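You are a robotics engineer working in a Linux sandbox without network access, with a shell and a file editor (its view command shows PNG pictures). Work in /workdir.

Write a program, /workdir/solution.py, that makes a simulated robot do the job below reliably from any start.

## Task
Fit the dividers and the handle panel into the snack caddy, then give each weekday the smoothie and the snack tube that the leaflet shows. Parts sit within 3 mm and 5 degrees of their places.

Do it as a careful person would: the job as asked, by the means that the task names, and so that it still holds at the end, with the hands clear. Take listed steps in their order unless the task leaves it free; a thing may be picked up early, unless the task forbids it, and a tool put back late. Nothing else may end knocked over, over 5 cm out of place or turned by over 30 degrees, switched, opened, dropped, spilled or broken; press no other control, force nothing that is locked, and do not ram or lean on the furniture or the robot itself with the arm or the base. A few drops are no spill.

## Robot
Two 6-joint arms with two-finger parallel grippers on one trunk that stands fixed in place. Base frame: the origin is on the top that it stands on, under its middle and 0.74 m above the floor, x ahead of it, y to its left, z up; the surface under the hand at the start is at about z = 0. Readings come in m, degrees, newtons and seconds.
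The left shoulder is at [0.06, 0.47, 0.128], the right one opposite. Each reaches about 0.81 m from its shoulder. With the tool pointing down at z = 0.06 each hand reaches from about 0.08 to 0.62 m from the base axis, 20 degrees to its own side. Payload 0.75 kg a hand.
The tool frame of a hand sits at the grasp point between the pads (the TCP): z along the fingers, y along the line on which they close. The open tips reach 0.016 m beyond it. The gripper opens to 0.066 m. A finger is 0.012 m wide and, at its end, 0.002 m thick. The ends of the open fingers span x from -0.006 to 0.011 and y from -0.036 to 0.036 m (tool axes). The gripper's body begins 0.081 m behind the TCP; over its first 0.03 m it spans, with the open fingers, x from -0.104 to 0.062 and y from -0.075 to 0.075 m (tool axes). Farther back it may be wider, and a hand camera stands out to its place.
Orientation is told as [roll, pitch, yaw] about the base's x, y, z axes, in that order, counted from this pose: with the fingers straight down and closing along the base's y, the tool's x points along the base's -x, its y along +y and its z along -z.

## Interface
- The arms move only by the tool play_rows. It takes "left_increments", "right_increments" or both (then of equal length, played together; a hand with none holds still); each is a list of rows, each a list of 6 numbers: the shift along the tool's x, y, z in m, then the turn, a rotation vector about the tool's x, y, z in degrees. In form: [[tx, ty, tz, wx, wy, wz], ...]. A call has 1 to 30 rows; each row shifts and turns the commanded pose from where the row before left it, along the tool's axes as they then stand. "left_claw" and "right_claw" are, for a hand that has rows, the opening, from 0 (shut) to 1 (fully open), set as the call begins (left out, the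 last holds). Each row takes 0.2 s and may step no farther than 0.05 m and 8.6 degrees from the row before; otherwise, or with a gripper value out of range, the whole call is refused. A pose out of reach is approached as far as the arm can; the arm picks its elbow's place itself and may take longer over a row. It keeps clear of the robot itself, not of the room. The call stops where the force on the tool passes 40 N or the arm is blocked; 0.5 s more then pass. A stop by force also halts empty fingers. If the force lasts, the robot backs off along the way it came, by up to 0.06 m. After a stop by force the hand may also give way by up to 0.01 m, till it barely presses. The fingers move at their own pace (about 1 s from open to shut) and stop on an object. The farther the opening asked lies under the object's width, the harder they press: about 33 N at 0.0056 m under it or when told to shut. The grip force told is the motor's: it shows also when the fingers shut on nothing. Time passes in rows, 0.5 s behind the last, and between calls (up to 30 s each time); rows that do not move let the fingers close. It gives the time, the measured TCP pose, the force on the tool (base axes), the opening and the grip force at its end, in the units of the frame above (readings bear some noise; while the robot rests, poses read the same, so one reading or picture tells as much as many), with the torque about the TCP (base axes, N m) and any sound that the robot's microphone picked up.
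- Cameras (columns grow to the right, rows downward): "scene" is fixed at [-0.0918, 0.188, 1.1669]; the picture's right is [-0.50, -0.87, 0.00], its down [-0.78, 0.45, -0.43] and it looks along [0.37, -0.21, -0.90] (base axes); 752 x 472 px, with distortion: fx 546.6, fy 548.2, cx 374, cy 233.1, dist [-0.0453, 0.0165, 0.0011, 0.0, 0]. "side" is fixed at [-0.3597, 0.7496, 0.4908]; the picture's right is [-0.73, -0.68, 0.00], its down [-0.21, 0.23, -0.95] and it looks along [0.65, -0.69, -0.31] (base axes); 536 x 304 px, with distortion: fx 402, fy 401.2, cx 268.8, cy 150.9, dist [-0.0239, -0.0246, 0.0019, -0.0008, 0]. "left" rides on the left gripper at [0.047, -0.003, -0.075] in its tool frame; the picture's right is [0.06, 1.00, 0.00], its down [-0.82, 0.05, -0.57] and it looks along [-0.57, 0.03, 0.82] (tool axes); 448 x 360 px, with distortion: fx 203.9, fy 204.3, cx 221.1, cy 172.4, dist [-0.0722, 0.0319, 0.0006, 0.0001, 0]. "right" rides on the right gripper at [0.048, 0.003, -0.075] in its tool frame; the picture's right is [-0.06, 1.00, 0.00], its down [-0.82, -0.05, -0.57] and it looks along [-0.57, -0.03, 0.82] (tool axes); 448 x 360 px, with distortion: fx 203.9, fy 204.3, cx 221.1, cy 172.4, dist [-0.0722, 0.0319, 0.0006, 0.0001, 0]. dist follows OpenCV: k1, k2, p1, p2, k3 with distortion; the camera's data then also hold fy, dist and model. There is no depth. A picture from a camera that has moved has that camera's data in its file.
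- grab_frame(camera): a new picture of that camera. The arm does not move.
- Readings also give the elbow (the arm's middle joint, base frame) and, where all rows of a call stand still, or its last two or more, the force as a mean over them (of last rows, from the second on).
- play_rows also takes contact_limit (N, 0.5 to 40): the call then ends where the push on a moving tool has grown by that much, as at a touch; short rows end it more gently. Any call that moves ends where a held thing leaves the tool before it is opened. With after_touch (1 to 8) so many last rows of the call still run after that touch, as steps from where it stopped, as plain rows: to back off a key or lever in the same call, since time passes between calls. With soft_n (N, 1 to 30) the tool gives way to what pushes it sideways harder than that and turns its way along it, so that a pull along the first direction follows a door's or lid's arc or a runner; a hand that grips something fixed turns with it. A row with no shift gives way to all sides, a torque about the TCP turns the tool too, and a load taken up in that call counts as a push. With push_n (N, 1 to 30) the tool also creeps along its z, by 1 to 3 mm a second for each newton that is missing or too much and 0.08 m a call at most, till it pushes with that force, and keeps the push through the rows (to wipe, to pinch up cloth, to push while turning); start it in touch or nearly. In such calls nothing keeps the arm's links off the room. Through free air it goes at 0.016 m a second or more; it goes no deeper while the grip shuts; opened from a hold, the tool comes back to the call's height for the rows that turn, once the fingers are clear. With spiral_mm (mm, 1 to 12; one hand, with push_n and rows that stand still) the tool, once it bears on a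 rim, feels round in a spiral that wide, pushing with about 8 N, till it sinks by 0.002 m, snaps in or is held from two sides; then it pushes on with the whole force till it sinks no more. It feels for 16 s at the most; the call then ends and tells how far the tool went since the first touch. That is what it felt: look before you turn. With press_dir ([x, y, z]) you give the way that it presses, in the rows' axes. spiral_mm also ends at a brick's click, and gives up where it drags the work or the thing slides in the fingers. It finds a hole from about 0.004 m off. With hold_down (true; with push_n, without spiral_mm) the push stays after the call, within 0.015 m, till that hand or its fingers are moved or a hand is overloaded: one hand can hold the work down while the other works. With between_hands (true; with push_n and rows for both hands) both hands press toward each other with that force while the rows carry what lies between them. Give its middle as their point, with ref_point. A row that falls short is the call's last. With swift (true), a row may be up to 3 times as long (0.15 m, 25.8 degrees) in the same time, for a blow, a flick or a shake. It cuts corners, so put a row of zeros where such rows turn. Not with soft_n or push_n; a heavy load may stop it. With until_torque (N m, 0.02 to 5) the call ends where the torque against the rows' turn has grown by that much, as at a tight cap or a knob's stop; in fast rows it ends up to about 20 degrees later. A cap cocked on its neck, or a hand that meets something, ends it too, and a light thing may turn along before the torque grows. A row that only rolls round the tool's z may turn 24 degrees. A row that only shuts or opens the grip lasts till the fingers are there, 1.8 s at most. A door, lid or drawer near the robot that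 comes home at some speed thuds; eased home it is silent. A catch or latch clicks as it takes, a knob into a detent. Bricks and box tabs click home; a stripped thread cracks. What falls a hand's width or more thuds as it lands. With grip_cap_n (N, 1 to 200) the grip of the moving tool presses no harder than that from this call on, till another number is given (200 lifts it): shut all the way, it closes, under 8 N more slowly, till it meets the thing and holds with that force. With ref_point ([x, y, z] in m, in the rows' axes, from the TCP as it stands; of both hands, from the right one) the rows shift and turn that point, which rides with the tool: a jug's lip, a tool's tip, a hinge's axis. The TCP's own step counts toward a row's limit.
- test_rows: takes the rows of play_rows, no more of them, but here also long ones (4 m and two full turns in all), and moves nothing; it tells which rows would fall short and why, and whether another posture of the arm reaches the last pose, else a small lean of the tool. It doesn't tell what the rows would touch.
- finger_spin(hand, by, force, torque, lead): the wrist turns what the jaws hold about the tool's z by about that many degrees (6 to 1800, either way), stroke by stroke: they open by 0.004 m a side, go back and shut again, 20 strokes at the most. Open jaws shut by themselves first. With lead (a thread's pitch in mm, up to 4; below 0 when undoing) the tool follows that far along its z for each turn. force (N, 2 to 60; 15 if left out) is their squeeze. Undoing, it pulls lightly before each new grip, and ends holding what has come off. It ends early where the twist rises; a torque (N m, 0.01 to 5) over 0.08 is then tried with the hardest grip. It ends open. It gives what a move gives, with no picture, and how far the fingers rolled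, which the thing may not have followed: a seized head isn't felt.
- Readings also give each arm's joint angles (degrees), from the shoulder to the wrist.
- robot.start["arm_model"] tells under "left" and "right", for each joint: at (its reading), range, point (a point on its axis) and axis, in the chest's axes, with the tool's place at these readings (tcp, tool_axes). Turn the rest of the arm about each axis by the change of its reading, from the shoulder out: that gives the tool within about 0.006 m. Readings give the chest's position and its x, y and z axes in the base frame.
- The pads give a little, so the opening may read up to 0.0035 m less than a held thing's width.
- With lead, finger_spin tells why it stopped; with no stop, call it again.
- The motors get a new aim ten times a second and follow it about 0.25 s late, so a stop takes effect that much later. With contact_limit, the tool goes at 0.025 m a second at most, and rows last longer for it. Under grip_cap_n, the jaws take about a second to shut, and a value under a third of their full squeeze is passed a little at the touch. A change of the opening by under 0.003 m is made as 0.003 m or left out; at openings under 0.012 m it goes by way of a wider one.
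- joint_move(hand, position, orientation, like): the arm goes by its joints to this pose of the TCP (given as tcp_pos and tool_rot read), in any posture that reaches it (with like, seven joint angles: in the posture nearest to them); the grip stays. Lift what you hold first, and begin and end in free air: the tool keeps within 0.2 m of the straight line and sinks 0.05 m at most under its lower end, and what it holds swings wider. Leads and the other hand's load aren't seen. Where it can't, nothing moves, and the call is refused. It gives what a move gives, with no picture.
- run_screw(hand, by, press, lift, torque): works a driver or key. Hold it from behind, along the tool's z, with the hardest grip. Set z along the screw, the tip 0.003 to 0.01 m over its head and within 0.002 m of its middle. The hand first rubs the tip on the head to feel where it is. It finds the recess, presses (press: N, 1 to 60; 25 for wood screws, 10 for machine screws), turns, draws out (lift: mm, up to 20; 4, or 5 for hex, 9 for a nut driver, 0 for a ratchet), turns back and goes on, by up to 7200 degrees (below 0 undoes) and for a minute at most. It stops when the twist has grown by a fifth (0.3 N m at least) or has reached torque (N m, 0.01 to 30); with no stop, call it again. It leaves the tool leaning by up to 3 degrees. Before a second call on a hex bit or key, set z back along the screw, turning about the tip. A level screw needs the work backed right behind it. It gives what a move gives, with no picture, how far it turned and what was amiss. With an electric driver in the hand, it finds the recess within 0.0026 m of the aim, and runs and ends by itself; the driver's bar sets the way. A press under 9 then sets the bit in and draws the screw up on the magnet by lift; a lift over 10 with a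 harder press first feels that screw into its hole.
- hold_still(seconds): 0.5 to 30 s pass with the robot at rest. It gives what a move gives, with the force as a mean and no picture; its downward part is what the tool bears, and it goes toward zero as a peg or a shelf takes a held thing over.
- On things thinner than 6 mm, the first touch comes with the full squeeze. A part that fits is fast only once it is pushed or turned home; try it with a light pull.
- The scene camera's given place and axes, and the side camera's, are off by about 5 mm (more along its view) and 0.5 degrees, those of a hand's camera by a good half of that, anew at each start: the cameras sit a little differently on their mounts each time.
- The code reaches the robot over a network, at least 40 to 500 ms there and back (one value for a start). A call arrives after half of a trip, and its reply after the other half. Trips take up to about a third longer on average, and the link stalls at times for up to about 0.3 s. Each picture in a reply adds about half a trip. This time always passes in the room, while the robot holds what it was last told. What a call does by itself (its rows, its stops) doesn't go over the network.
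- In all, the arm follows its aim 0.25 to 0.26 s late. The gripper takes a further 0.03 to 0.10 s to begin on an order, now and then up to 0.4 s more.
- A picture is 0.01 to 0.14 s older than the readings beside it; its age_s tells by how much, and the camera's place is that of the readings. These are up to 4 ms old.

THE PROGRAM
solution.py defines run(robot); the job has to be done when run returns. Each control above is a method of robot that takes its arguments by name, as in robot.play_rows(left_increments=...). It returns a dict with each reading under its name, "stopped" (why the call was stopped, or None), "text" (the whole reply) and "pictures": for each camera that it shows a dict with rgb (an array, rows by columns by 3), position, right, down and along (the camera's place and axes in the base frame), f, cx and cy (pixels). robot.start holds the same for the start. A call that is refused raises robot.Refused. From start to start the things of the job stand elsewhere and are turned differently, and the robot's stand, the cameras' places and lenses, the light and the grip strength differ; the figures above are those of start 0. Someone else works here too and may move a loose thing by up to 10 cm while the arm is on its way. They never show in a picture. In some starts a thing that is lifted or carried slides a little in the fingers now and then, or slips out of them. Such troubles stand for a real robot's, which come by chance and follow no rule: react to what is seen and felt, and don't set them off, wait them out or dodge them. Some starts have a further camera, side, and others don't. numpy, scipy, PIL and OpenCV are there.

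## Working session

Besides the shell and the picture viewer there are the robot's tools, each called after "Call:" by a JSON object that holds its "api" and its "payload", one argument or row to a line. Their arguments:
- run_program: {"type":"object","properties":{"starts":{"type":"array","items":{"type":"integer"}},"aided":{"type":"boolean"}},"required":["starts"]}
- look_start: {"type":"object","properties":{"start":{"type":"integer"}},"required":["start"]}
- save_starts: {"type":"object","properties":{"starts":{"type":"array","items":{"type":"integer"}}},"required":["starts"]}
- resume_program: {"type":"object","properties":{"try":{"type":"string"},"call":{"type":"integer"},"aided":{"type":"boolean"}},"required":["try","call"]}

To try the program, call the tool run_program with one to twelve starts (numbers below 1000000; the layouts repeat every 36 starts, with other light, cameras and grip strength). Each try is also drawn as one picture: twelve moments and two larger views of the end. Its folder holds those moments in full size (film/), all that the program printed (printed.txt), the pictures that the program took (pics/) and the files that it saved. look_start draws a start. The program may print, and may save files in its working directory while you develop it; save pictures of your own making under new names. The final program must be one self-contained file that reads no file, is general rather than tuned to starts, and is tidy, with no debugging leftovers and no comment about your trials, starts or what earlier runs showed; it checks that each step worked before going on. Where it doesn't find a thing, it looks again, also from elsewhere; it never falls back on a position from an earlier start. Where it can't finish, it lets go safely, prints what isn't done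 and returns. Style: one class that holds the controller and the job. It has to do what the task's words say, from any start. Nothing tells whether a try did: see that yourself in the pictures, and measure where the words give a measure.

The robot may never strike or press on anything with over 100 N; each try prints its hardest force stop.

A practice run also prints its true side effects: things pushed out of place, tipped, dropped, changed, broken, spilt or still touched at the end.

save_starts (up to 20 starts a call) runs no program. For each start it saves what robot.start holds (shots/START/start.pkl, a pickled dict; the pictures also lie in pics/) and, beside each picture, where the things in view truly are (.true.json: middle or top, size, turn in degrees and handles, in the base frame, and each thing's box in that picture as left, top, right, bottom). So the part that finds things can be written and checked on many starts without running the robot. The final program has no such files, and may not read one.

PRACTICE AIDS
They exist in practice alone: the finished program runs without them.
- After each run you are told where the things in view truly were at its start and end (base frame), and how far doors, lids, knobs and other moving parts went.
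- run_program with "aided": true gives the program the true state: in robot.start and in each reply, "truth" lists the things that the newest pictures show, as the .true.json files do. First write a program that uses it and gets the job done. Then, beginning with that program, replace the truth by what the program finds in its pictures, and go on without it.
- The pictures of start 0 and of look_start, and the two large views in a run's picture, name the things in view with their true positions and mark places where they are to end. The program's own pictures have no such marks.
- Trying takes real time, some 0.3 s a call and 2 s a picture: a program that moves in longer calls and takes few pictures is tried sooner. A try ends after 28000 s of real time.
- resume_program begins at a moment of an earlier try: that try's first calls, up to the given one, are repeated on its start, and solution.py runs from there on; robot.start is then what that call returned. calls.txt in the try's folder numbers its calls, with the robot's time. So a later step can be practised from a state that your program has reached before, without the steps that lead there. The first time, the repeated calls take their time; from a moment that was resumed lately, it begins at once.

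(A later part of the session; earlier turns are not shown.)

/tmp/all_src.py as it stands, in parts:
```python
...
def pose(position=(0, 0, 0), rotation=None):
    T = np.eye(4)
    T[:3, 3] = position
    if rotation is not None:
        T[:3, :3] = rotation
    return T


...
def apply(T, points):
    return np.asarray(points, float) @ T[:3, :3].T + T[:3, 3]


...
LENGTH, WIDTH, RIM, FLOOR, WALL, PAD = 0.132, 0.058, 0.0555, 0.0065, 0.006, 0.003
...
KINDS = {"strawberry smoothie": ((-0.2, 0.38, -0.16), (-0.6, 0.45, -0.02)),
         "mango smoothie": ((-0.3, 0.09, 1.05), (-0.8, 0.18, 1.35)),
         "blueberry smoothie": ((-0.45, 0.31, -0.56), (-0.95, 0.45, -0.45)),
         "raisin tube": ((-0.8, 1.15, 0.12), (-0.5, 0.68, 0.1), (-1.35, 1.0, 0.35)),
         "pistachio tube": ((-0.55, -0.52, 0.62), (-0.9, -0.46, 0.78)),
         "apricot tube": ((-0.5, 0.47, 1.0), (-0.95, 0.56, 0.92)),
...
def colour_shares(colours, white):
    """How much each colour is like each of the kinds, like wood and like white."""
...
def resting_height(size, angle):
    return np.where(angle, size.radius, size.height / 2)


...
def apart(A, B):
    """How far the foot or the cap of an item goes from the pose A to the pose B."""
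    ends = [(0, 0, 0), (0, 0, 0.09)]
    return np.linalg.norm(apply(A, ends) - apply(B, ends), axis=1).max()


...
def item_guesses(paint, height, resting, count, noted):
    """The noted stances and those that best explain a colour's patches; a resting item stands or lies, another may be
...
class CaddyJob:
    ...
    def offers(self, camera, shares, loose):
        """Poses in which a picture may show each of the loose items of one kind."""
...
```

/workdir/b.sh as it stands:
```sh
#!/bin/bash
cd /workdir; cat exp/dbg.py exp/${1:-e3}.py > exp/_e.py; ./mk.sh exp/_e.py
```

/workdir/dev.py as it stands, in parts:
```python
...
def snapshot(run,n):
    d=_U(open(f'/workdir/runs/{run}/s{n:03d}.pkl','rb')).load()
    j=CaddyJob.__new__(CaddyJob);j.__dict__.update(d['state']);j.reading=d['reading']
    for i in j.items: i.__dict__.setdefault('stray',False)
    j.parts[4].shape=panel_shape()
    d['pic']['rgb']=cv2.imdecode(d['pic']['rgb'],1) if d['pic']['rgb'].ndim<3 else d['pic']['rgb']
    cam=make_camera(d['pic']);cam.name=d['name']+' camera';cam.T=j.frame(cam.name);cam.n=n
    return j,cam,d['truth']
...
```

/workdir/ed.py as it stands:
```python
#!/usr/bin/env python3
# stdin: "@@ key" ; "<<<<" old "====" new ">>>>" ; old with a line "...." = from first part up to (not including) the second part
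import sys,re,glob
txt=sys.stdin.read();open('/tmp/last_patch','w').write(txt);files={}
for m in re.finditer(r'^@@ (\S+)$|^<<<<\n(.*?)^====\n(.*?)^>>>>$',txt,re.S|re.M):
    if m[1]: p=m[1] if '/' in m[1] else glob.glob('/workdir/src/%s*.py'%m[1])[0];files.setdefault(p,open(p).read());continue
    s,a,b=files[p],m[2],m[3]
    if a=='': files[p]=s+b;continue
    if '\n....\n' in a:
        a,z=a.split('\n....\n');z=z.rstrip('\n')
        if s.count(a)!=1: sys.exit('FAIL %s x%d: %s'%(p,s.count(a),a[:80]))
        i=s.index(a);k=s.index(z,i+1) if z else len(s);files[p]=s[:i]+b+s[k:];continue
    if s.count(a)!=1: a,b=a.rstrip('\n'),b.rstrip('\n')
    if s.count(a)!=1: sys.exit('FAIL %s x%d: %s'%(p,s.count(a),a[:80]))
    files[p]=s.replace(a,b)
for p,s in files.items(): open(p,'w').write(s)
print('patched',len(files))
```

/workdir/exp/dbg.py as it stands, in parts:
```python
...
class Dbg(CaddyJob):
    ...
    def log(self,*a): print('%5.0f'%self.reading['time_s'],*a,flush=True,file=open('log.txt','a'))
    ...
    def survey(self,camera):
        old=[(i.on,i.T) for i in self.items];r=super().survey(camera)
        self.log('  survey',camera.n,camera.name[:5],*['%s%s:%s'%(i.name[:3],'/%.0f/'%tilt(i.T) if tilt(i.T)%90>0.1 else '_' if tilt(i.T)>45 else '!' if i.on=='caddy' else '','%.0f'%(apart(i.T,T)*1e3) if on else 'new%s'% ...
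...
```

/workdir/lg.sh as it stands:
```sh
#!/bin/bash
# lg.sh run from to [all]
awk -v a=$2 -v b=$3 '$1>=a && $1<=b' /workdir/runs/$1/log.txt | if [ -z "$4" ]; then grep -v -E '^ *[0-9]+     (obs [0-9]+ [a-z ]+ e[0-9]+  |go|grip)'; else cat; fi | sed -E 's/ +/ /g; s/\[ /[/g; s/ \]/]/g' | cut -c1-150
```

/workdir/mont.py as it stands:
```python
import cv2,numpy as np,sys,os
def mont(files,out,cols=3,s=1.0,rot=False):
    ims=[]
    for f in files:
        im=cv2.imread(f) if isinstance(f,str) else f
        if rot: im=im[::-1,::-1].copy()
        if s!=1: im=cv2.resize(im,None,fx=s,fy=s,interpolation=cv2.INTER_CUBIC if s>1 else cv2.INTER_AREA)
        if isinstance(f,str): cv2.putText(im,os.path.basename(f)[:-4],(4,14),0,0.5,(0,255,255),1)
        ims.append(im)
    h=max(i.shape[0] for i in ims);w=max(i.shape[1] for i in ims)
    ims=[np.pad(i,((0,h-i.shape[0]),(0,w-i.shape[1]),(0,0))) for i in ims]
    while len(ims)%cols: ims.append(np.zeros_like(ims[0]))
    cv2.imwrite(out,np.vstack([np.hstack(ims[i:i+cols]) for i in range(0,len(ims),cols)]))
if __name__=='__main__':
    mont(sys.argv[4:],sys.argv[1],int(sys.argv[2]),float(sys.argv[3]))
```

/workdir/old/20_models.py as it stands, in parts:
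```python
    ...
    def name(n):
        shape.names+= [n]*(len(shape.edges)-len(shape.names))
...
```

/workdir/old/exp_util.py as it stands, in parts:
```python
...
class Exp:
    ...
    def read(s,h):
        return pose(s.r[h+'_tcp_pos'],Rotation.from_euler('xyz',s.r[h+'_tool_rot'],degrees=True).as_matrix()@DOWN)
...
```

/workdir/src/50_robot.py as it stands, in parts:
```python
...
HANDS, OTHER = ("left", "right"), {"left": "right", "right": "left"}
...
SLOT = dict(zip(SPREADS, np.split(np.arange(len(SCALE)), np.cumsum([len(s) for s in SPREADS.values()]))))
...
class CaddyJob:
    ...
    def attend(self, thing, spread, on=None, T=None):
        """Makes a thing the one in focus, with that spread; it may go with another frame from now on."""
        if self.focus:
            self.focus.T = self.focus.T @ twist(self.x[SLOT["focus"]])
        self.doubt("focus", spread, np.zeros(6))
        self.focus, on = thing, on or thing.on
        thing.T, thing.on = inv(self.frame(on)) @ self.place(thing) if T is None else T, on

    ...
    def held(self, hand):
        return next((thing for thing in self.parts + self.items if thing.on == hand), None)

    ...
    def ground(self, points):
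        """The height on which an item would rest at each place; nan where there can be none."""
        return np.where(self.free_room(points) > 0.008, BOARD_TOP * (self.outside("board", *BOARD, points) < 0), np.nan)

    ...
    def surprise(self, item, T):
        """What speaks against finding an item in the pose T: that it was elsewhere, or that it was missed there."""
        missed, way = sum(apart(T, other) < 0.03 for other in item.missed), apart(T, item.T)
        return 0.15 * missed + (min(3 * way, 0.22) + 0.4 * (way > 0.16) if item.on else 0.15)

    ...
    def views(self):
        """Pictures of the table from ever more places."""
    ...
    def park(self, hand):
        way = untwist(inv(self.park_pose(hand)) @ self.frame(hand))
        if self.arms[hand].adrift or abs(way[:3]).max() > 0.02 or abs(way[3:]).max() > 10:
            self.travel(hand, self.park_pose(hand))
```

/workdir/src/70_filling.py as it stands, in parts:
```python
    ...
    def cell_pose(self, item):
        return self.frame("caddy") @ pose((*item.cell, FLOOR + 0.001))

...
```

Call:
{"api": "run_program", "payload": {
  "starts": [579126,114329,908568,6085,824438,528987,317776,854753],
  "aided": true
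}}

```text
start 579126: the program ran to its end; ended at 893 s after 501 calls; force stops 0; side effects: none; picture: runs/035_start579126/film.png
truly, at the start (base frame, m): snack caddy middle [0.243, -0.075, 0.028], turned -179.0 degrees; divider middle [0.293, 0.342, 0.034], turned 0.0 degrees; divider middle [0.293, 0.282, 0.034], turned 0.0 degrees; divider middle [0.293, 0.222, 0.034], turned 0.0 degrees; divider middle [0.293, 0.162, 0.034], turned 0.0 degrees; handle panel middle [0.408, 0.252, 0.072], turned -90.0 degrees; strawberry smoothie middle [0.426, -0.181, 0.05], turned 61.0 degrees; mango smoothie middle [0.322, -0.233, 0.059], turned 36.0 degrees; blueberry smoothie middle [0.428, -0.269, 0.059], turned -108.0 degrees; strawberry smoothie middle [0.253, -0.552, 0.019], turned 176.0 degrees; mango smoothie middle [0.434, -0.378, 0.059], turned -37.0 degrees; raisin tube middle [0.137, -0.304, 0.041], turned 3.0 degrees; pistachio tube middle [0.312, -0.411, 0.05], turned -146.0 degrees; apricot tube middle [0.256, -0.32, 0.05], turned 76.0 degrees; cashew tube middle [0.353, -0.309, 0.05], turned -85.0 degrees; almond tube middle [0.258, -0.249, 0.05], turned -108.0 degrees
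truly, at the end (base frame, m): snack caddy middle [0.227, -0.074, 0.028], turned 162.0 degrees; divider middle [0.204, -0.067, 0.031], turned -108.0 degrees; divider middle [0.157, -0.052, 0.031], turned -108.0 degrees; divider middle [0.251, -0.082, 0.031], turned -108.0 degrees; divider middle [0.298, -0.098, 0.031], turned -108.0 degrees; handle panel middle [0.228, -0.074, 0.069], turned 162.0 degrees; strawberry smoothie middle [0.315, -0.13, 0.056], turned 87.0 degrees; mango smoothie middle [0.124, -0.067, 0.056], turned 77.0 degrees; blueberry smoothie middle [0.221, -0.098, 0.056], turned -66.0 degrees; strawberry smoothie middle [0.173, -0.084, 0.056], turned 83.0 degrees; mango smoothie middle [0.267, -0.114, 0.056], turned 19.0 degrees; raisin tube middle [0.33, -0.08, 0.047], turned -48.0 degrees; pistachio tube middle [0.284, -0.066, 0.047], turned -118.0 degrees; apricot tube middle [0.237, -0.05, 0.047], turned 118.0 degrees; cashew tube middle [0.188, -0.034, 0.047], turned -14.0 degrees; almond tube middle [0.141, -0.018, 0.047], turned -36.0 degrees
652 Looking again, as the right arm reports: stopped in row 5 (right hand): the held thing left the tool.
OK worst 2.7

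start 114329: the program ran to its end; ended at 902 s after 506 calls; force stops 0; side effects: none; picture: runs/035_start114329/film.png
truly, at the start (base frame, m): snack caddy middle [0.241, 0.011, 0.028], turned 172.0 degrees; divider middle [0.293, 0.342, 0.034], turned 0.0 degrees; divider middle [0.293, 0.282, 0.034], turned 0.0 degrees; divider middle [0.293, 0.222, 0.034], turned 0.0 degrees; divider middle [0.293, 0.162, 0.034], turned 0.0 degrees; handle panel middle [0.408, 0.252, 0.072], turned -90.0 degrees; strawberry smoothie middle [0.411, -0.183, 0.05], turned 59.0 degrees; mango smoothie middle [0.423, -0.262, 0.059], turned 174.0 degrees; blueberry smoothie middle [0.403, -0.365, 0.059], turned 120.0 degrees; strawberry smoothie middle [0.355, -0.559, 0.019], turned -4.0 degrees; mango smoothie middle [0.272, -0.427, 0.059], turned 58.0 degrees; raisin tube middle [0.258, -0.315, 0.05], turned -76.0 degrees; pistachio tube middle [0.438, -0.438, 0.05], turned 25.0 degrees; apricot tube middle [0.057, -0.273, 0.041], turned 93.0 degrees; cashew tube middle [0.333, -0.315, 0.05], turned -100.0 degrees; almond tube middle [0.258, -0.249, 0.05], turned -108.0 degrees
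truly, at the end (base frame, m): snack caddy middle [0.239, 0.011, 0.028], turned 172.0 degrees; divider middle [0.165, 0.021, 0.031], turned -98.0 degrees; divider middle [0.215, 0.014, 0.031], turned -98.0 degrees; divider middle [0.263, 0.008, 0.031], turned -98.0 degrees; divider middle [0.314, 0.001, 0.031], turned -98.0 degrees; handle panel middle [0.239, 0.011, 0.069], turned 172.0 degrees; strawberry smoothie middle [0.186, -0.007, 0.056], turned 81.0 degrees; mango smoothie middle [0.286, -0.02, 0.056], turned -117.0 degrees; blueberry smoothie middle [0.236, -0.013, 0.056], turned -172.0 degrees; strawberry smoothie middle [0.335, -0.027, 0.056], turned 18.0 degrees; mango smoothie middle [0.136, 0.0, 0.056], turned 126.0 degrees; raisin tube middle [0.341, 0.024, 0.047], turned 84.0 degrees; pistachio tube middle [0.291, 0.03, 0.047], turned 78.0 degrees; apricot tube middle [0.243, 0.037, 0.047], turned 86.0 degrees; cashew tube middle [0.195, 0.043, 0.047], turned -18.0 degrees; almond tube middle [0.145, 0.05, 0.047], turned -25.0 degrees
OK worst 2.3

start 908568: the program ran to its end; ended at 1258 s after 584 calls; force stops 0; side effects: none; picture: runs/035_start908568/film.png
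truly, at the start (base frame, m): snack caddy middle [0.218, -0.07, 0.028], turned 13.0 degrees; divider middle [0.293, 0.342, 0.034], turned 0.0 degrees; divider middle [0.293, 0.282, 0.034], turned 0.0 degrees; divider middle [0.293, 0.222, 0.034], turned 0.0 degrees; divider middle [0.293, 0.162, 0.034], turned 0.0 degrees; handle panel middle [0.408, 0.252, 0.072], turned -90.0 degrees; strawberry smoothie middle [0.408, -0.315, 0.059], turned -105.0 degrees; mango smoothie middle [0.417, -0.169, 0.05], turned 98.0 degrees; blueberry smoothie middle [0.331, -0.337, 0.059], turned -11.0 degrees; strawberry smoothie middle [0.478, -0.554, 0.02], turned 3.0 degrees; mango smoothie middle [0.408, -0.381, 0.059], turned -69.0 degrees; raisin tube middle [0.171, -0.257, 0.018], turned -91.0 degrees; pistachio tube middle [0.272, -0.426, 0.05], turned -71.0 degrees; apricot tube middle [0.071, -0.334, 0.041], turned 2.0 degrees; cashew tube middle [0.342, -0.241, 0.05], turned 7.0 degrees; almond tube middle [0.432, -0.23, 0.05], turned -101.0 degrees
truly, at the end (base frame, m): snack caddy middle [0.218, -0.051, 0.028], turned -6.0 degrees; divider middle [0.143, -0.043, 0.031], turned -96.0 degrees; divider middle [0.193, -0.048, 0.031], turned -96.0 degrees; divider middle [0.243, -0.053, 0.031], turned -96.0 degrees; divider middle [0.292, -0.059, 0.031], turned -96.0 degrees; handle panel middle [0.217, -0.051, 0.069], turned 174.0 degrees; strawberry smoothie middle [0.27, -0.031, 0.056], turned -51.0 degrees; mango smoothie middle [0.32, -0.035, 0.056], turned 108.0 degrees; blueberry smoothie middle [0.221, -0.026, 0.056], turned 43.0 degrees; strawberry smoothie middle [0.12, -0.015, 0.056], turned -2.0 degrees; mango smoothie middle [0.171, -0.021, 0.056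], turned 0.0 degrees; raisin tube middle [0.116, -0.066, 0.047], turned -74.0 degrees; pistachio tube middle [0.165, -0.071, 0.047], turned -31.0 degrees; apricot tube middle [0.216, -0.077, 0.047], turned -155.0 degrees; cashew tube middle [0.265, -0.082, 0.047], turned 75.0 degrees; almond tube middle [0.315, -0.087, 0.047], turned -4.0 degrees
538 regrip 2.8
835 Looking again, as the strawberry smoothie is not where it was.
975 Looking again, as the strawberry smoothie is not where it was.
1024 Looking again, as the strawberry smoothie is not where it was.
1071 Looking again, as the strawberry smoothie is not where it was.
OK worst 1.3

start 6085: the program ran to its end; ended at 880 s after 506 calls; force stops 0; side effects: none; picture: runs/035_start6085/film.png
truly, at the start (base frame, m): snack caddy middle [0.267, 0.021, 0.028], turned 170.0 degrees; divider middle [0.293, 0.342, 0.034], turned 0.0 degrees; divider middle [0.293, 0.282, 0.034], turned 0.0 degrees; divider middle [0.293, 0.222, 0.034], turned 0.0 degrees; divider middle [0.293, 0.162, 0.034], turned 0.0 degrees; handle panel middle [0.408, 0.252, 0.072], turned -90.0 degrees; strawberry smoothie middle [0.52, -0.39, 0.02], turned 93.0 degrees; mango smoothie middle [0.435, -0.177, 0.05], turned 99.0 degrees; blueberry smoothie middle [0.408, -0.249, 0.059], turned -87.0 degrees; strawberry smoothie middle [0.29, -0.476, 0.059], turned -28.0 degrees; mango smoothie middle [0.394, -0.401, 0.059], turned -4.0 degrees; raisin tube middle [0.162, -0.259, 0.041], turned -157.0 degrees; pistachio tube middle [0.333, -0.381, 0.05], turned -84.0 degrees; apricot tube middle [0.253, -0.35, 0.05], turned 82.0 degrees; cashew tube middle [0.333, -0.315, 0.05], turned -100.0 degrees; almond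 tube middle [0.29, -0.249, 0.05], turned -112.0 degrees
truly, at the end (base frame, m): snack caddy middle [0.271, 0.018, 0.028], turned 170.0 degrees; divider middle [0.198, 0.031, 0.031], turned -100.0 degrees; divider middle [0.247, 0.022, 0.031], turned -100.0 degrees; divider middle [0.296, 0.014, 0.031], turned -100.0 degrees; divider middle [0.345, 0.005, 0.031], turned -100.0 degrees; handle panel middle [0.272, 0.019, 0.069], turned 170.0 degrees; strawberry smoothie middle [0.365, -0.025, 0.056], turned 117.0 degrees; mango smoothie middle [0.167, 0.01, 0.056], turned 180.0 degrees; blueberry smoothie middle [0.266, -0.008, 0.056], turned -36.0 degrees; strawberry smoothie middle [0.216, 0.001, 0.056], turned 37.0 degrees; mango smoothie middle [0.317, -0.015, 0.056], turned -102.0 degrees; raisin tube middle [0.373, 0.026, 0.047], turned -46.0 degrees; pistachio tube middle [0.326, 0.034, 0.047], turned -49.0 degrees; apricot tube middle [0.276, 0.044, 0.047], turned 103.0 degrees; cashew tube middle [0.226, 0.053, 0.047], turned -20.0 degrees; almond tube middle [0.177, 0.059, 0.047], turned 150.0 degrees
OK worst 2.3

start 824438: the program ran to its end; ended at 827 s after 462 calls; force stops 0; side effects: none; picture: runs/035_start824438/film.png
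truly, at the start (base frame, m): snack caddy middle [0.309, -0.026, 0.028], turned -18.0 degrees; divider middle [0.293, 0.342, 0.034], turned 0.0 degrees; divider middle [0.293, 0.282, 0.034], turned 0.0 degrees; divider middle [0.293, 0.222, 0.034], turned 0.0 degrees; divider middle [0.293, 0.162, 0.034], turned 0.0 degrees; handle panel middle [0.408, 0.252, 0.072], turned -90.0 degrees; strawberry smoothie middle [0.378, -0.314, 0.059], turned -179.0 degrees; mango smoothie middle [0.333, -0.249, 0.059], turned -96.0 degrees; blueberry smoothie middle [0.408, -0.249, 0.059], turned -87.0 degrees; strawberry smoothie middle [0.382, -0.467, 0.059], turned -111.0 degrees; mango smoothie middle [0.408, -0.381, 0.059], turned -69.0 degrees; raisin tube middle [0.059, -0.259, 0.041], turned 28.0 degrees; pistachio tube middle [0.345, -0.392, 0.05], turned 70.0 degrees; apricot tube middle [0.255, -0.345, 0.05], turned 168.0 degrees; cashew tube middle [0.319, -0.321, 0.05], turned -57.0 degrees; almond tube middle [0.258, -0.249, 0.05], turned -108.0 degrees
truly, at the end (base frame, m): snack caddy middle [0.308, -0.025, 0.028], turned -18.0 degrees; divider middle [0.237, -0.002, 0.031], turned -108.0 degrees; divider middle [0.284, -0.017, 0.031], turned -108.0 degrees; divider middle [0.331, -0.033, 0.031], turned -108.0 degrees; divider middle [0.379, -0.048, 0.031], turned -108.0 degrees; handle panel middle [0.308, -0.025, 0.069], turned 162.0 degrees; strawberry smoothie middle [0.221, 0.03, 0.056], turned -137.0 degrees; mango smoothie middle [0.411, -0.032, 0.056], turned -69.0 degrees; blueberry smoothie middle [0.316, -0.001, 0.056], turned -45.0 degrees; strawberry smoothie middle [0.363, -0.016, 0.056], turned -69.0 degrees; mango smoothie middle [0.269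, 0.014, 0.056], turned 4.0 degrees; raisin tube middle [0.205, -0.019, 0.047], turned 101.0 degrees; pistachio tube middle [0.252, -0.034, 0.047], turned 98.0 degrees; apricot tube middle [0.299, -0.048, 0.047], turned 77.0 degrees; cashew tube middle [0.348, -0.065, 0.047], turned 19.0 degrees; almond tube middle [0.396, -0.081, 0.047], turned -126.0 degrees
613 regrip 2.1
628 regrip 4.4
OK worst 2.0

start 528987: the program ran to its end; ended at 840 s after 511 calls; force stops 0; side effects: none; picture: runs/035_start528987/film.png
truly, at the start (base frame, m): snack caddy middle [0.22, -0.078, 0.028], turned -160.0 degrees; divider middle [0.236, 0.335, 0.034], turned 20.0 degrees; divider middle [0.256, 0.278, 0.034], turned 20.0 degrees; divider middle [0.277, 0.222, 0.034], turned 20.0 degrees; divider middle [0.297, 0.165, 0.034], turned 20.0 degrees; handle panel middle [0.375, 0.289, 0.072], turned -70.0 degrees; strawberry smoothie middle [0.434, -0.173, 0.05], turned -19.0 degrees; mango smoothie middle [0.333, -0.249, 0.059], turned -96.0 degrees; blueberry smoothie middle [0.507, -0.323, 0.019], turned -91.0 degrees; strawberry smoothie middle [0.327, -0.447, 0.059], turned 116.0 degrees; mango smoothie middle [0.416, -0.422, 0.059], turned -64.0 degrees; raisin tube middle [0.175, -0.268, 0.041], turned -105.0 degrees; pistachio tube middle [0.333, -0.381, 0.05], turned -84.0 degrees; apricot tube middle [0.157, -0.357, 0.041], turned -51.0 degrees; cashew tube middle [0.409, -0.257, 0.05], turned 158.0 degrees; almond tube middle [0.258, -0.249, 0.05], turned -108.0 degrees
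truly, at the end (base frame, m): snack caddy middle [0.208, -0.069, 0.028], turned -141.0 degrees; divider middle [0.15, -0.117, 0.031], turned -51.0 degrees; divider middle [0.189, -0.084, 0.031], turned -51.0 degrees; divider middle [0.227, -0.053, 0.031], turned -50.0 degrees; divider middle [0.266, -0.022, 0.031], turned -51.0 degrees; handle panel middle [0.208, -0.069, 0.069], turned 39.0 degrees; strawberry smoothie middle [0.186, -0.12, 0.056], turned -130.0 degrees; mango smoothie middle [0.147, -0.153, 0.056], turned -72.0 degrees; blueberry smoothie middle [0.224, -0.089, 0.056], turned 28.0 degrees; strawberry smoothie middle [0.301, -0.027, 0.056], turned 172.0 degrees; mango smoothie middle [0.263, -0.059, 0.056], turned -99.0 degrees; raisin tube middle [0.268, 0.013, 0.047], turned -81.0 degrees; pistachio tube middle [0.231, -0.017, 0.047], turned 0.0 degrees; apricot tube middle [0.192, -0.048, 0.047], turned -11.0 degrees; cashew tube middle [0.152, -0.081, 0.047], turned 108.0 degrees; almond tube middle [0.113, -0.112, 0.047], turned -159.0 degrees
OK worst 1.8

start 317776: the program ran to its end; ended at 992 s after 531 calls; force stops 0; side effects: none; picture: runs/035_start317776/film.png
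truly, at the start (base frame, m): snack caddy middle [0.241, -0.002, 0.028], turned -23.0 degrees; divider middle [0.293, 0.342, 0.034], turned 0.0 degrees; divider middle [0.293, 0.282, 0.034], turned 0.0 degrees; divider middle [0.293, 0.222, 0.034], turned 0.0 degrees; divider middle [0.293, 0.162, 0.034], turned 0.0 degrees; handle panel middle [0.408, 0.252, 0.072], turned -90.0 degrees; strawberry smoothie middle [0.411, -0.178, 0.05], turned 121.0 degrees; mango smoothie middle [0.346, -0.241, 0.059], turned 109.0 degrees; blueberry smoothie middle [0.408, -0.249, 0.059], turned -87.0 degrees; strawberry smoothie middle [0.321, -0.559, 0.019], turned 176.0 degrees; mango smoothie middle [0.436, -0.342, 0.059], turned 41.0 degrees; raisin tube middle [0.124, -0.27, 0.041], turned 83.0 degrees; pistachio tube middle [0.333, -0.381, 0.05], turned -84.0 degrees; apricot tube middle [0.258, -0.334, 0.05], turned -78.0 degrees; cashew tube middle [0.419, -0.417, 0.05], turned -48.0 degrees; almond tube middle [0.258, -0.249, 0.05], turned -108.0 degrees
truly, at the end (base frame, m): snack caddy middle [0.243, -0.004, 0.028], turned -24.0 degrees; divider middle [0.266, -0.014, 0.031], turned -114.0 degrees; divider middle [0.311, -0.034, 0.031], turned -114.0 degrees; divider middle [0.22, 0.006, 0.031], turned 66.0 degrees; divider middle [0.174, 0.027, 0.031], turned 66.0 degrees; handle panel middle [0.243, -0.004, 0.069], turned 156.0 degrees; strawberry smoothie middle [0.299, 0.0, 0.056], turned 113.0 degrees; mango smoothie middle [0.345, -0.021, 0.056], turned 129.0 degrees; blueberry smoothie middle [0.253, 0.02, 0.056], turned -51.0 degrees; strawberry smoothie middle [0.163, 0.061, 0.056], turned -57.0 degrees; mango smoothie middle [0.208, 0.04, 0.056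], turned 107.0 degrees; raisin tube middle [0.141, 0.013, 0.047], turned 149.0 degrees; pistachio tube middle [0.186, -0.006, 0.047], turned -48.0 degrees; apricot tube middle [0.232, -0.028, 0.047], turned 167.0 degrees; cashew tube middle [0.279, -0.047, 0.047], turned 17.0 degrees; almond tube middle [0.323, -0.067, 0.047], turned 48.0 degrees
438 Looking again, as the right arm does not get to its goal.
646 Looking again, as the strawberry smoothie is not where it was.
OK worst 1.6

start 854753: the program ran to its end; ended at 825 s after 509 calls; force stops 0; side effects: none; picture: runs/035_start854753/film.png
truly, at the start (base frame, m): snack caddy middle [0.27, -0.041, 0.028], turned 118.0 degrees; divider middle [0.293, 0.342, 0.034], turned 0.0 degrees; divider middle [0.293, 0.282, 0.034], turned 0.0 degrees; divider middle [0.293, 0.222, 0.034], turned 0.0 degrees; divider middle [0.293, 0.162, 0.034], turned 0.0 degrees; handle panel middle [0.408, 0.252, 0.072], turned -90.0 degrees; strawberry smoothie middle [0.428, -0.292, 0.059], turned 165.0 degrees; mango smoothie middle [0.27, -0.429, 0.059], turned 135.0 degrees; blueberry smoothie middle [0.406, -0.224, 0.059], turned -24.0 degrees; strawberry smoothie middle [0.437, -0.558, 0.019], turned 3.0 degrees; mango smoothie middle [0.408, -0.381, 0.059], turned -69.0 degrees; raisin tube middle [0.258, -0.315, 0.05], turned -76.0 degrees; pistachio tube middle [0.331, -0.231, 0.05], turned -16.0 degrees; apricot tube middle [0.12, -0.347, 0.041], turned -104.0 degrees; cashew tube middle [0.354, -0.322, 0.05], turned 90.0 degrees; almond tube middle [0.258, -0.249, 0.05], turned -108.0 degrees
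truly, at the end (base frame, m): snack caddy middle [0.247, -0.032, 0.028], turned 137.0 degrees; divider middle [0.302, -0.083, 0.031], turned -133.0 degrees; divider middle [0.265, -0.049, 0.031], turned -133.0 degrees; divider middle [0.229, -0.015, 0.031], turned -133.0 degrees; divider middle [0.192, 0.019, 0.031], turned -133.0 degrees; handle panel middle [0.247, -0.032, 0.069], turned 137.0 degrees; strawberry smoothie middle [0.191, -0.017, 0.056], turned 167.0 degrees; mango smoothie middle [0.267, -0.084, 0.056], turned 166.0 degrees; blueberry smoothie middle [0.23, -0.05, 0.056], turned -8.0 degrees; strawberry smoothie middle [0.303, -0.118, 0.056], turned -16.0 degrees; mango smoothie middle [0.156, 0.019, 0.056], turned 8.0 degrees; raisin tube middle [0.338, -0.08, 0.047], turned -133.0 degrees; pistachio tube middle [0.302, -0.047, 0.047], turned -29.0 degrees; apricot tube middle [0.265, -0.013, 0.047], turned -117.0 degrees; cashew tube middle [0.229, 0.022, 0.047], turned 138.0 degrees; almond tube middle [0.192, 0.055, 0.047], turned -151.0 degrees
OK worst 1.9
```

```bash
cd /workdir && grep armgap runs/035_*/log.txt | sed -E 's/ +/ /g' | cut -c10-90 | head -20; ./lg.sh 035_start908568 800 1200 | grep -v -E " foot | find |STEP" | cut -c1-130 | head -70; echo; ./lg.sh 035_start317776 620 740 | grep -v -E " foot | find |STEP" | cut -c1-130 | head -30
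```

```text
start114329/log.txt: 233 armgap left [ 72.2 16.5 195.7] False
start579126/log.txt: 297 armgap left [368.9 14.4 26. ] False
start6085/log.txt: 218 armgap left [ 66.3 18. 193.2] False
start824438/log.txt: 286 armgap left [278.6 5.9 25.3] False
 810 rest 158 [-0.1 1.]
 813 confirmed
 813 MOVE strawberry smoothie left -52 gaps [22. 13.] (array([150., 120.]), 0)
 835 survey 160 left unknown []
 835 obs 160 left e104 FAILED 0.32/35 [0. 0. 0.] [0. 0. 0.]
 835 TROUBLE RuntimeError('the strawberry smoothie is not where it was')
 847 survey 162 scene str_:new[641. 326.] rai_:2 unknown []
 857 survey 163 right unknown []
 864 survey 164 right rai_:2 unknown []
 864 MOVE raisin tube right -52 gaps [22. 18.] (array([270., -330.]), 0)
 879 survey 165 right rai_:3 unknown []
 910 MOVE raisin tube right 0 gaps [22. 14.1] cell
 915 obs 168 right e324 FAILED 0.84/10 [0. 0. 0.] [0. 0. 0.]
 915 survey 168 right rai:3 unknown []
 952 rest 175 [0.4 0.3]
 955 confirmed
 955 MOVE strawberry smoothie left -42 gaps [13.9 12.8] (array([150., 120.]), 0)
 975 obs 177 left e324 FAILED 0.97/6 [0. 0. 0.] [0. 0. 0.]
 975 survey 177 left unknown []
 975 obs 177 left e104 FAILED 0.31/31 [0. 0. 0.] [0. 0. 0.]
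 975 TROUBLE RuntimeError('the strawberry smoothie is not where it was')
 987 survey 179 scene str_:new[641. 326.] unknown []
 997 survey 180 right unknown []
 1003 survey 181 right unknown []
 1003 MOVE strawberry smoothie left 52 gaps [9.5 15.9] (array([150., 120.]), 0)
 1024 obs 182 left e324 FAILED 0.00/0 [0. 0. 0.] [0. 0. 0.]
 1024 survey 182 left unknown []
 1024 obs 182 left e104 FAILED 0.40/43 [0. 0. 0.] [0. 0. 0.]
 1024 TROUBLE RuntimeError('the strawberry smoothie is not where it was')
 1035 survey 184 scene str_:new[531. 267.] unknown []
 1045 survey 185 right unknown []
 1051 survey 186 right unknown []
 1051 MOVE strawberry smoothie left -52 gaps [22. 13.] (array([150., 120.]), 0)
 1071 survey 187 left unknown []
 1071 obs 187 left e104 FAILED 0.29/33 [0. 0. 0.] [0. 0. 0.]
 1071 TROUBLE RuntimeError('the strawberry smoothie is not where it was')
 1082 survey 189 scene unknown ['str']
 1092 survey 190 right unknown ['str']
 1098 survey 191 right unknown ['str']
 1110 survey 192 left str_:new[485. -516.] unknown []
 1110 MOVE strawberry smoothie right -90 gaps [21.7 22.] (array([365.4, -284.6]), 90)
 1130 survey 193 right str_:12 unknown []
 1160 MOVE strawberry smoothie right -52 gaps [22. 22.] (array([270., -330.]), 0)
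 1172 survey 196 right str_:2 unknown []

 624 rest 142 [-0.1 1.6]
 627 confirmed
 627 MOVE strawberry smoothie left -52 gaps [16.3 10.2] (array([120., -120.]), 0)
 646 survey 144 left unknown ['apr', 'rai', 'alm']
 646 obs 144 left e104 FAILED 0.27/32 [0. 0. 0.] [0. 0. 0.]
 646 TROUBLE RuntimeError('the strawberry smoothie is not where it was')
 657 survey 146 scene unknown ['str', 'apr', 'rai', 'alm']
 667 survey 147 right rai_:new[514. 369.] unknown ['str', 'apr', 'alm']
 673 survey 148 right unknown ['str', 'apr', 'alm']
 685 survey 149 left rai:750 alm:new[259. -253.] unknown ['str', 'apr']
 691 survey 150 left unknown ['str', 'apr']
 699 survey 151 scene rai:1 unknown ['str', 'apr']
 704 survey 153 scene rai:0 unknown ['str', 'apr']
 704 survey 152 right alm:6 unknown ['str', 'apr']
 711 survey 155 scene str_:new[324. -509.] unknown ['apr']
 711 MOVE raisin tube right 0 gaps [22. 12.5] cell
 717 survey 156 right apr:new[261. -335.] rai:3 unknown []
```

```bash
cd /workdir && cat > t77.py <<'E'
exec(open("dev.py").read())
import re
out=[]
for f in sorted(glob.glob('runs/0[23]*_start*/log.txt'))[::-1][int(sys.argv[1])::2][:45]:
    run=f.split('/')[1];ns=re.findall(r'survey (\d+) scene',open(f).read())
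    if len(ns)<2: continue
    try: j,cam,tr=snapshot(run,int(ns[1]))
    except Exception: continue
    if not tr: continue
    for i in j.items: i.on=None
    sh=colour_shares(cam.channels,j.white[cam.name])
    for kind in KINDS:
        loose=[i for i in j.items if i.name==kind]
        if not loose: continue
        offs=[o for o in j.offers(cam,sh,loose) if o.item is loose[0]];ts=[t for t in tr if t['name']==kind]
        mid=lambda o:apply(o.T,(0,0,o.item.size.height/2))
        for t in ts: out.append((run,int(ns[1]),kind,'true',max([o.worth+.15 for o in offs if np.linalg.norm(mid(o)-t['centre'])<0.03],default=0),np.array(t['centre'])))
        g=[o for o in offs if all(np.linalg.norm(mid(o)-t['centre'])>0.06 for t in ts)]
        if g: o=max(g,key=lambda o:o.worth);out.append((run,int(ns[1]),kind,'ghost',o.worth+.15,mid(o)))
pickle.dump(out,open('/tmp/gh%s.pkl'%sys.argv[1],'wb'))
E
(python3 t77.py 0 & python3 t77.py 1 & wait); python3 - <<'E'
import pickle,numpy as np
np.set_printoptions(precision=2,suppress=True,linewidth=200)
o=sum((pickle.load(open('/tmp/gh%d.pkl'%i,'rb')) for i in(0,1)),[])
for k in sorted({x[2] for x in o}):
    t=np.sort([x[4] for x in o if x[2]==k and x[3]=='true']);g=np.sort([x[4] for x in o if x[2]==k and x[3]=='ghost'])
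    print(k[:4],len(t),'true low',t[:8],'p10 %.2f'%np.percentile(t,10),'ghost',len(g),g[::-1][:8])
print([(x[0][4:],x[2][:3],round(float(x[4]),2),(x[5]*1e3).round().tolist()) for x in sorted(o,key=lambda x:-x[4]) if x[3]=='ghost'][:12])
print(len({x[0] for x in o}),[len({x[0] for x in o if x[3]=='true' and x[4]<w}) for w in(0.9,1.0,1.1,1.15,1.2)])
E
```

```text
almo 89 true low [0.   0.   0.76 0.86 0.98 1.01 1.02 1.02] p10 1.05 ghost 62 [1.16 1.15 1.08 1.07 1.07 1.07 1.06 1.04]
apri 90 true low [0.   0.92 0.93 0.94 0.96 1.02 1.02 1.03] p10 1.13 ghost 0 []
blue 90 true low [0.97 1.1  1.18 1.3  1.32 1.35 1.35 1.35] p10 1.36 ghost 9 [1.16 1.16 0.79 0.78 0.69 0.69 0.69 0.56]
cash 90 true low [0.96 1.07 1.17 1.18 1.28 1.29 1.31 1.31] p10 1.43 ghost 1 [1.11]
mang 180 true low [0.75 0.78 0.79 0.81 0.81 0.83 0.83 0.89] p10 1.18 ghost 10 [0.77 0.68 0.64 0.6  0.58 0.56 0.55 0.47]
pist 90 true low [0.92 0.99 1.12 1.17 1.25 1.26 1.31 1.34] p10 1.41 ghost 0 []
rais 90 true low [0.81 1.07 1.07 1.07 1.09 1.14 1.15 1.27] p10 1.38 ghost 17 [1.11 1.07 1.04 1.04 1.04 1.03 1.03 1.02]
stra 180 true low [0.   0.   0.   0.   0.   0.   0.   0.81] p10 1.23 ghost 71 [1.11 1.09 1.08 1.03 1.03 1.   0.98 0.97]
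[('start579126', 'blu', 1.16, [254.0, -554.0, 20.0]), ('start61', 'alm', 1.16, [692.0, -346.0, 17.0]), ('start579126', 'blu', 1.16, [254.0, -553.0, 20.0]), ('start61', 'alm', 1.15, [692.0, -346.0, 17.0]), ('start56', 'rai', 1.11, [585.0, 323.0, 41.0]), ('start908568', 'str', 1.11, [626.0, 377.0, 20.0]), ('start528987', 'cas', 1.11, [450.0, -291.0, 19.0]), ('start451430', 'str', 1.09, [607.0, 338.0, 20.0]), ('start79', 'str', 1.08, [625.0, 378.0, 20.0]), ('start76', 'alm', 1.08, [690.0, -222.0, 18.0]), ('start105', 'alm', 1.07, [663.0, -247.0, 19.0]), ('start142688', 'rai', 1.07, [607.0, 385.0, 19.0])]
90 [14, 16, 22, 26, 35]
```

```bash
cd /workdir && sed -n '/    def offers/,/    def stray_sightings/p' src/50_robot.py; grep -n "look_around\|search_views\|\.survey(" src/*.py
```

```text
    def offers(self, camera, shares, loose):
        """Poses in which a picture may show each of the loose items of one kind."""
        twins = [self.points_on(thing) for thing in self.contents() if thing.name == loose[0].name]
        paint = kind_paint(camera, shares, loose[0], self.cover(camera, *loose), twins)
        noted = [stance_of(paint.size, self.place(item)) for item in loose if item.on]
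        likely = item_guesses(paint, lambda stances: self.ground(stances) + resting_height(paint.size, stances[:, 4]),
                               True, 2 + 2 * len(loose), noted)
        pairs = list(product(loose, [sighting(paint, *guess, True) for guess in likely]))
        strays = [item for item in loose if item.stray and "scene" not in camera.name]
        pairs += product(strays, self.stray_sightings(paint, loose, noted) if strays else ())
        return [Record(item=item, T=seen.T, ray=seen.ray, worth=seen.worth - self.surprise(item, seen.T))
                for item, seen in pairs]

    def stray_sightings(self, paint, loose, noted):
src/70_filling.py:105:        self.look_around()
src/70_filling.py:115:            elif not any(self.survey(camera) and self.choose_move()[0] for camera in self.views()):
src/70_filling.py:121:    def look_around(self):
src/70_filling.py:123:        self.survey(next(self.views()))
src/70_filling.py:125:            for count, camera in enumerate(self.search_views()):
src/70_filling.py:126:                self.survey(camera)
src/70_filling.py:132:    def search_views(self):
src/70_filling.py:141:        if any(other is item for other in self.survey(camera)):
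src/80_job.py:46:        if not any(self.survey(camera) for camera in self.views()):
src/80_job.py:49:        self.look_around()
```

```bash
cd /workdir && ./ed.py <<'E'
@@ 50
<<<<
        likely = item_guesses(paint, lambda stances: self.ground(stances) + resting_height(paint.size, stances[:, 4]),
                               True, 2 + 2 * len(loose), noted)
====
        likely = item_guesses(paint, lambda stances: self.ground(stances) + resting_height(paint.size, stances[:, 4]),
                              True, 2 + 2 * len(loose), noted)
>>>>
<<<<
        return [Record(item=item, T=seen.T, ray=seen.ray, worth=seen.worth - self.surprise(item, seen.T))
                for item, seen in pairs]
====
        return [Record(item=item, T=seen.T, ray=seen.ray, clarity=self.clarity(seen),
                       worth=self.clarity(seen) - self.surprise(item, seen.T)) for item, seen in pairs]

    def clarity(self, seen):
        """A sighting counts for less where it is far from both the board and the caddy."""
        way = min(np.linalg.norm(seen.T[:2, 3] - self.x[SLOT[name]][:2]) for name in ("board", "caddy"))
        return seen.worth - np.interp(way, (0.25, 0.42), (0, 0.25))
>>>>
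<<<<
        return 0.15 * missed + (min(3 * way, 0.22) + 0.4 * (way > 0.16) if item.on else 0.15)
====
        elsewhere = min(3 * way, 0.22) + (way > 0.16) * np.clip(item.clarity - 0.9, 0, 0.4)
        return 0.15 * missed + (elsewhere if item.on else 0.15)
>>>>
<<<<
                self.attend(offer.item, np.zeros(6), "base", offer.T)
....
                taken.append(offer)
====
                self.note(offer.item, offer.T, offer.clarity)
>>>>
<<<<
    def offers(self, camera, shares, loose):
====
    def note(self, item, T, clarity):
        """Notes where a loose item is, and how clearly it has been seen there at best. It may be in its own cell."""
        item.clarity = max(clarity, item.clarity) if item.on and apart(T, item.T) < 0.03 else clarity
        self.attend(item, np.zeros(6), "base", T)
        if apart(T, self.cell_pose(item)) < 0.014:
            self.attend(item, np.zeros(6), "caddy", pose((*item.cell, FLOOR)))
            item.stray = False

    def offers(self, camera, shares, loose):
>>>>
@@ 25
<<<<
                  missed=[], failed=[], moved=False, stray=False)
====
                  clarity=0.0, missed=[], failed=[], moved=False, stray=False)
>>>>
@@ 70
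<<<<
        """Surveys the table; for items that have gone astray also the caddy, and whatever else it takes."""
....
        for hand in [hand for hand in ("right", "left") if not self.held(hand)]:
====
        """Surveys the table till every item has been seen clearly; for those that have gone astray also the caddy."""
        astray = any(item.stray for item in self.items)
        for count, camera in enumerate(self.search_views() if astray else self.views()):
            self.survey(camera)
            unclear = [item for item in self.items if not item.on or item.on == "base" and item.clarity < 1.15]
            if not unclear and count >= 2 * astray:
                break
        for hand in HANDS:
            self.park(hand)

    def search_views(self):
        yield next(self.views())
>>>>
@@ exp/dbg.py
<<<<
'unknown',[i.name[:3] for i in self.items if not i.on]);return r
====
'unknown',[i.name[:3] for i in self.items if not i.on],*['%s?%.2f'%(i.name[:3],i.clarity) for i in self.items if i.on=='base' and i.clarity<1.15]);return r
>>>>
E
sed -i "s/i.__dict__.setdefault('stray',False)/i.__dict__.setdefault('stray',False);i.__dict__.setdefault('clarity',1.3)/" dev.py
sed -n '/    def survey/,/    def offers/p' src/50_robot.py; grep -n "^def apart" -A4 src/*.py; ./lg.sh 035_start317776 425 445 all; ./b.sh;  awk 'length>120' src/*.py
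```

```text
patched 4
    def survey(self, camera):
        """Looks for the loose items in a picture and notes their poses; gives those that it has seen."""
        shares, offers, taken = colour_shares(camera.channels, self.white[camera.name]), [], []
        if any(item.stray for item in self.items):
            self.look_at("caddy", camera)
        for kind in KINDS:
            loose = [item for item in self.items if item.name == kind and item.on in ("base", None)]
            offers += self.offers(camera, shares, loose) if loose else []
        for offer in sorted(offers, key=lambda offer: -offer.worth):
            if offer.worth > 0.75 and not any(clash(offer, other) for other in taken):
                self.note(offer.item, offer.T, offer.clarity)
                taken.append(offer)
        return [offer.item for offer in taken]

    def note(self, item, T, clarity):
        """Notes where a loose item is, and how clearly it has been seen there at best. It may be in its own cell."""
        item.clarity = max(clarity, item.clarity) if item.on and apart(T, item.T) < 0.03 else clarity
        self.attend(item, np.zeros(6), "base", T)
        if apart(T, self.cell_pose(item)) < 0.014:
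            self.attend(item, np.zeros(6), "caddy", pose((*item.cell, FLOOR)))
            item.stray = False

    def offers(self, camera, shares, loose):
src/30_scene.py:91:def apart(A, B):
src/30_scene.py-92-    """How far the foot or the cap of an item goes from the pose A to the pose B."""
src/30_scene.py-93-    ends = [(0, 0, 0), (0, 0, 0.09)]
src/30_scene.py-94-    return np.linalg.norm(apply(A, ends) - apply(B, ends), axis=1).max()
src/30_scene.py-95-
 426 go right 4 [414. -178. 102.] miss [0.3 0. -1.3] [0.1 0.1 -0.1] F [0.0, 0.6, 2.5] o44.3
 427 grip right [0 14] -> 0.0271 12.6
 429 go right 4 [414. -178. 131.] miss [-0.5 -1. -0.6] [0.1 0.2 0.] F [-0.9, -0.4, -4.2] o27.1
 433 go right 14 [300. -7. 261.] miss [-2.4 3.3 -2.7] [-0.1 -0.4 -0.3] F [-2.8, -5.2, -2.8] o27.1
 433 obs 101 right e324 0.78/295 [-0.1 -0.3 -0.7] [-0.1 0.1 -0.1]
 433 obs 101 right e104 0.75/79 [1.5 0.5 -0.5] [0.3 -0.4 0.]
 433 foot [-4. 12.8 151.9] tilt 11.0
 436 go right 6 [307. 6. 169.] miss [2.1 0.6 5.7] [0. -0.4 0.2] F [-0.2, 1.2, 1.7] ADRIFT o27.1
 436 obs 102 right e324 0.77/419 [-1. -0.3 0.6] [-0.1 0.1 -0.]
 436 obs 102 right e104 0.76/79 [-0.4 0. 0.5] [0. 0.2 -0.]
 436 foot [2.5 7.6 65.3] tilt 0.3
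 438 go right 1 [304. 1. 165.] miss [0.1 -3.4 -0.3] [0.2 0.5 0.2] F [6.5, 11.7, 2.7] ADRIFT o27.1
 438 TROUBLE RuntimeError('the right arm does not get to its goal')
 439 grip left [0.04] -> 0.0382 0.0
 440 grip right [0 14] -> 0.0271 12.6
 442 go right 7 [295. -20. 273.] miss [0.2 -0.6 -1.4] [0.1 0.6 -0.] F [-0.8, -0.7, -4.1] ADRIFT o27.1
2473 solution.py
```

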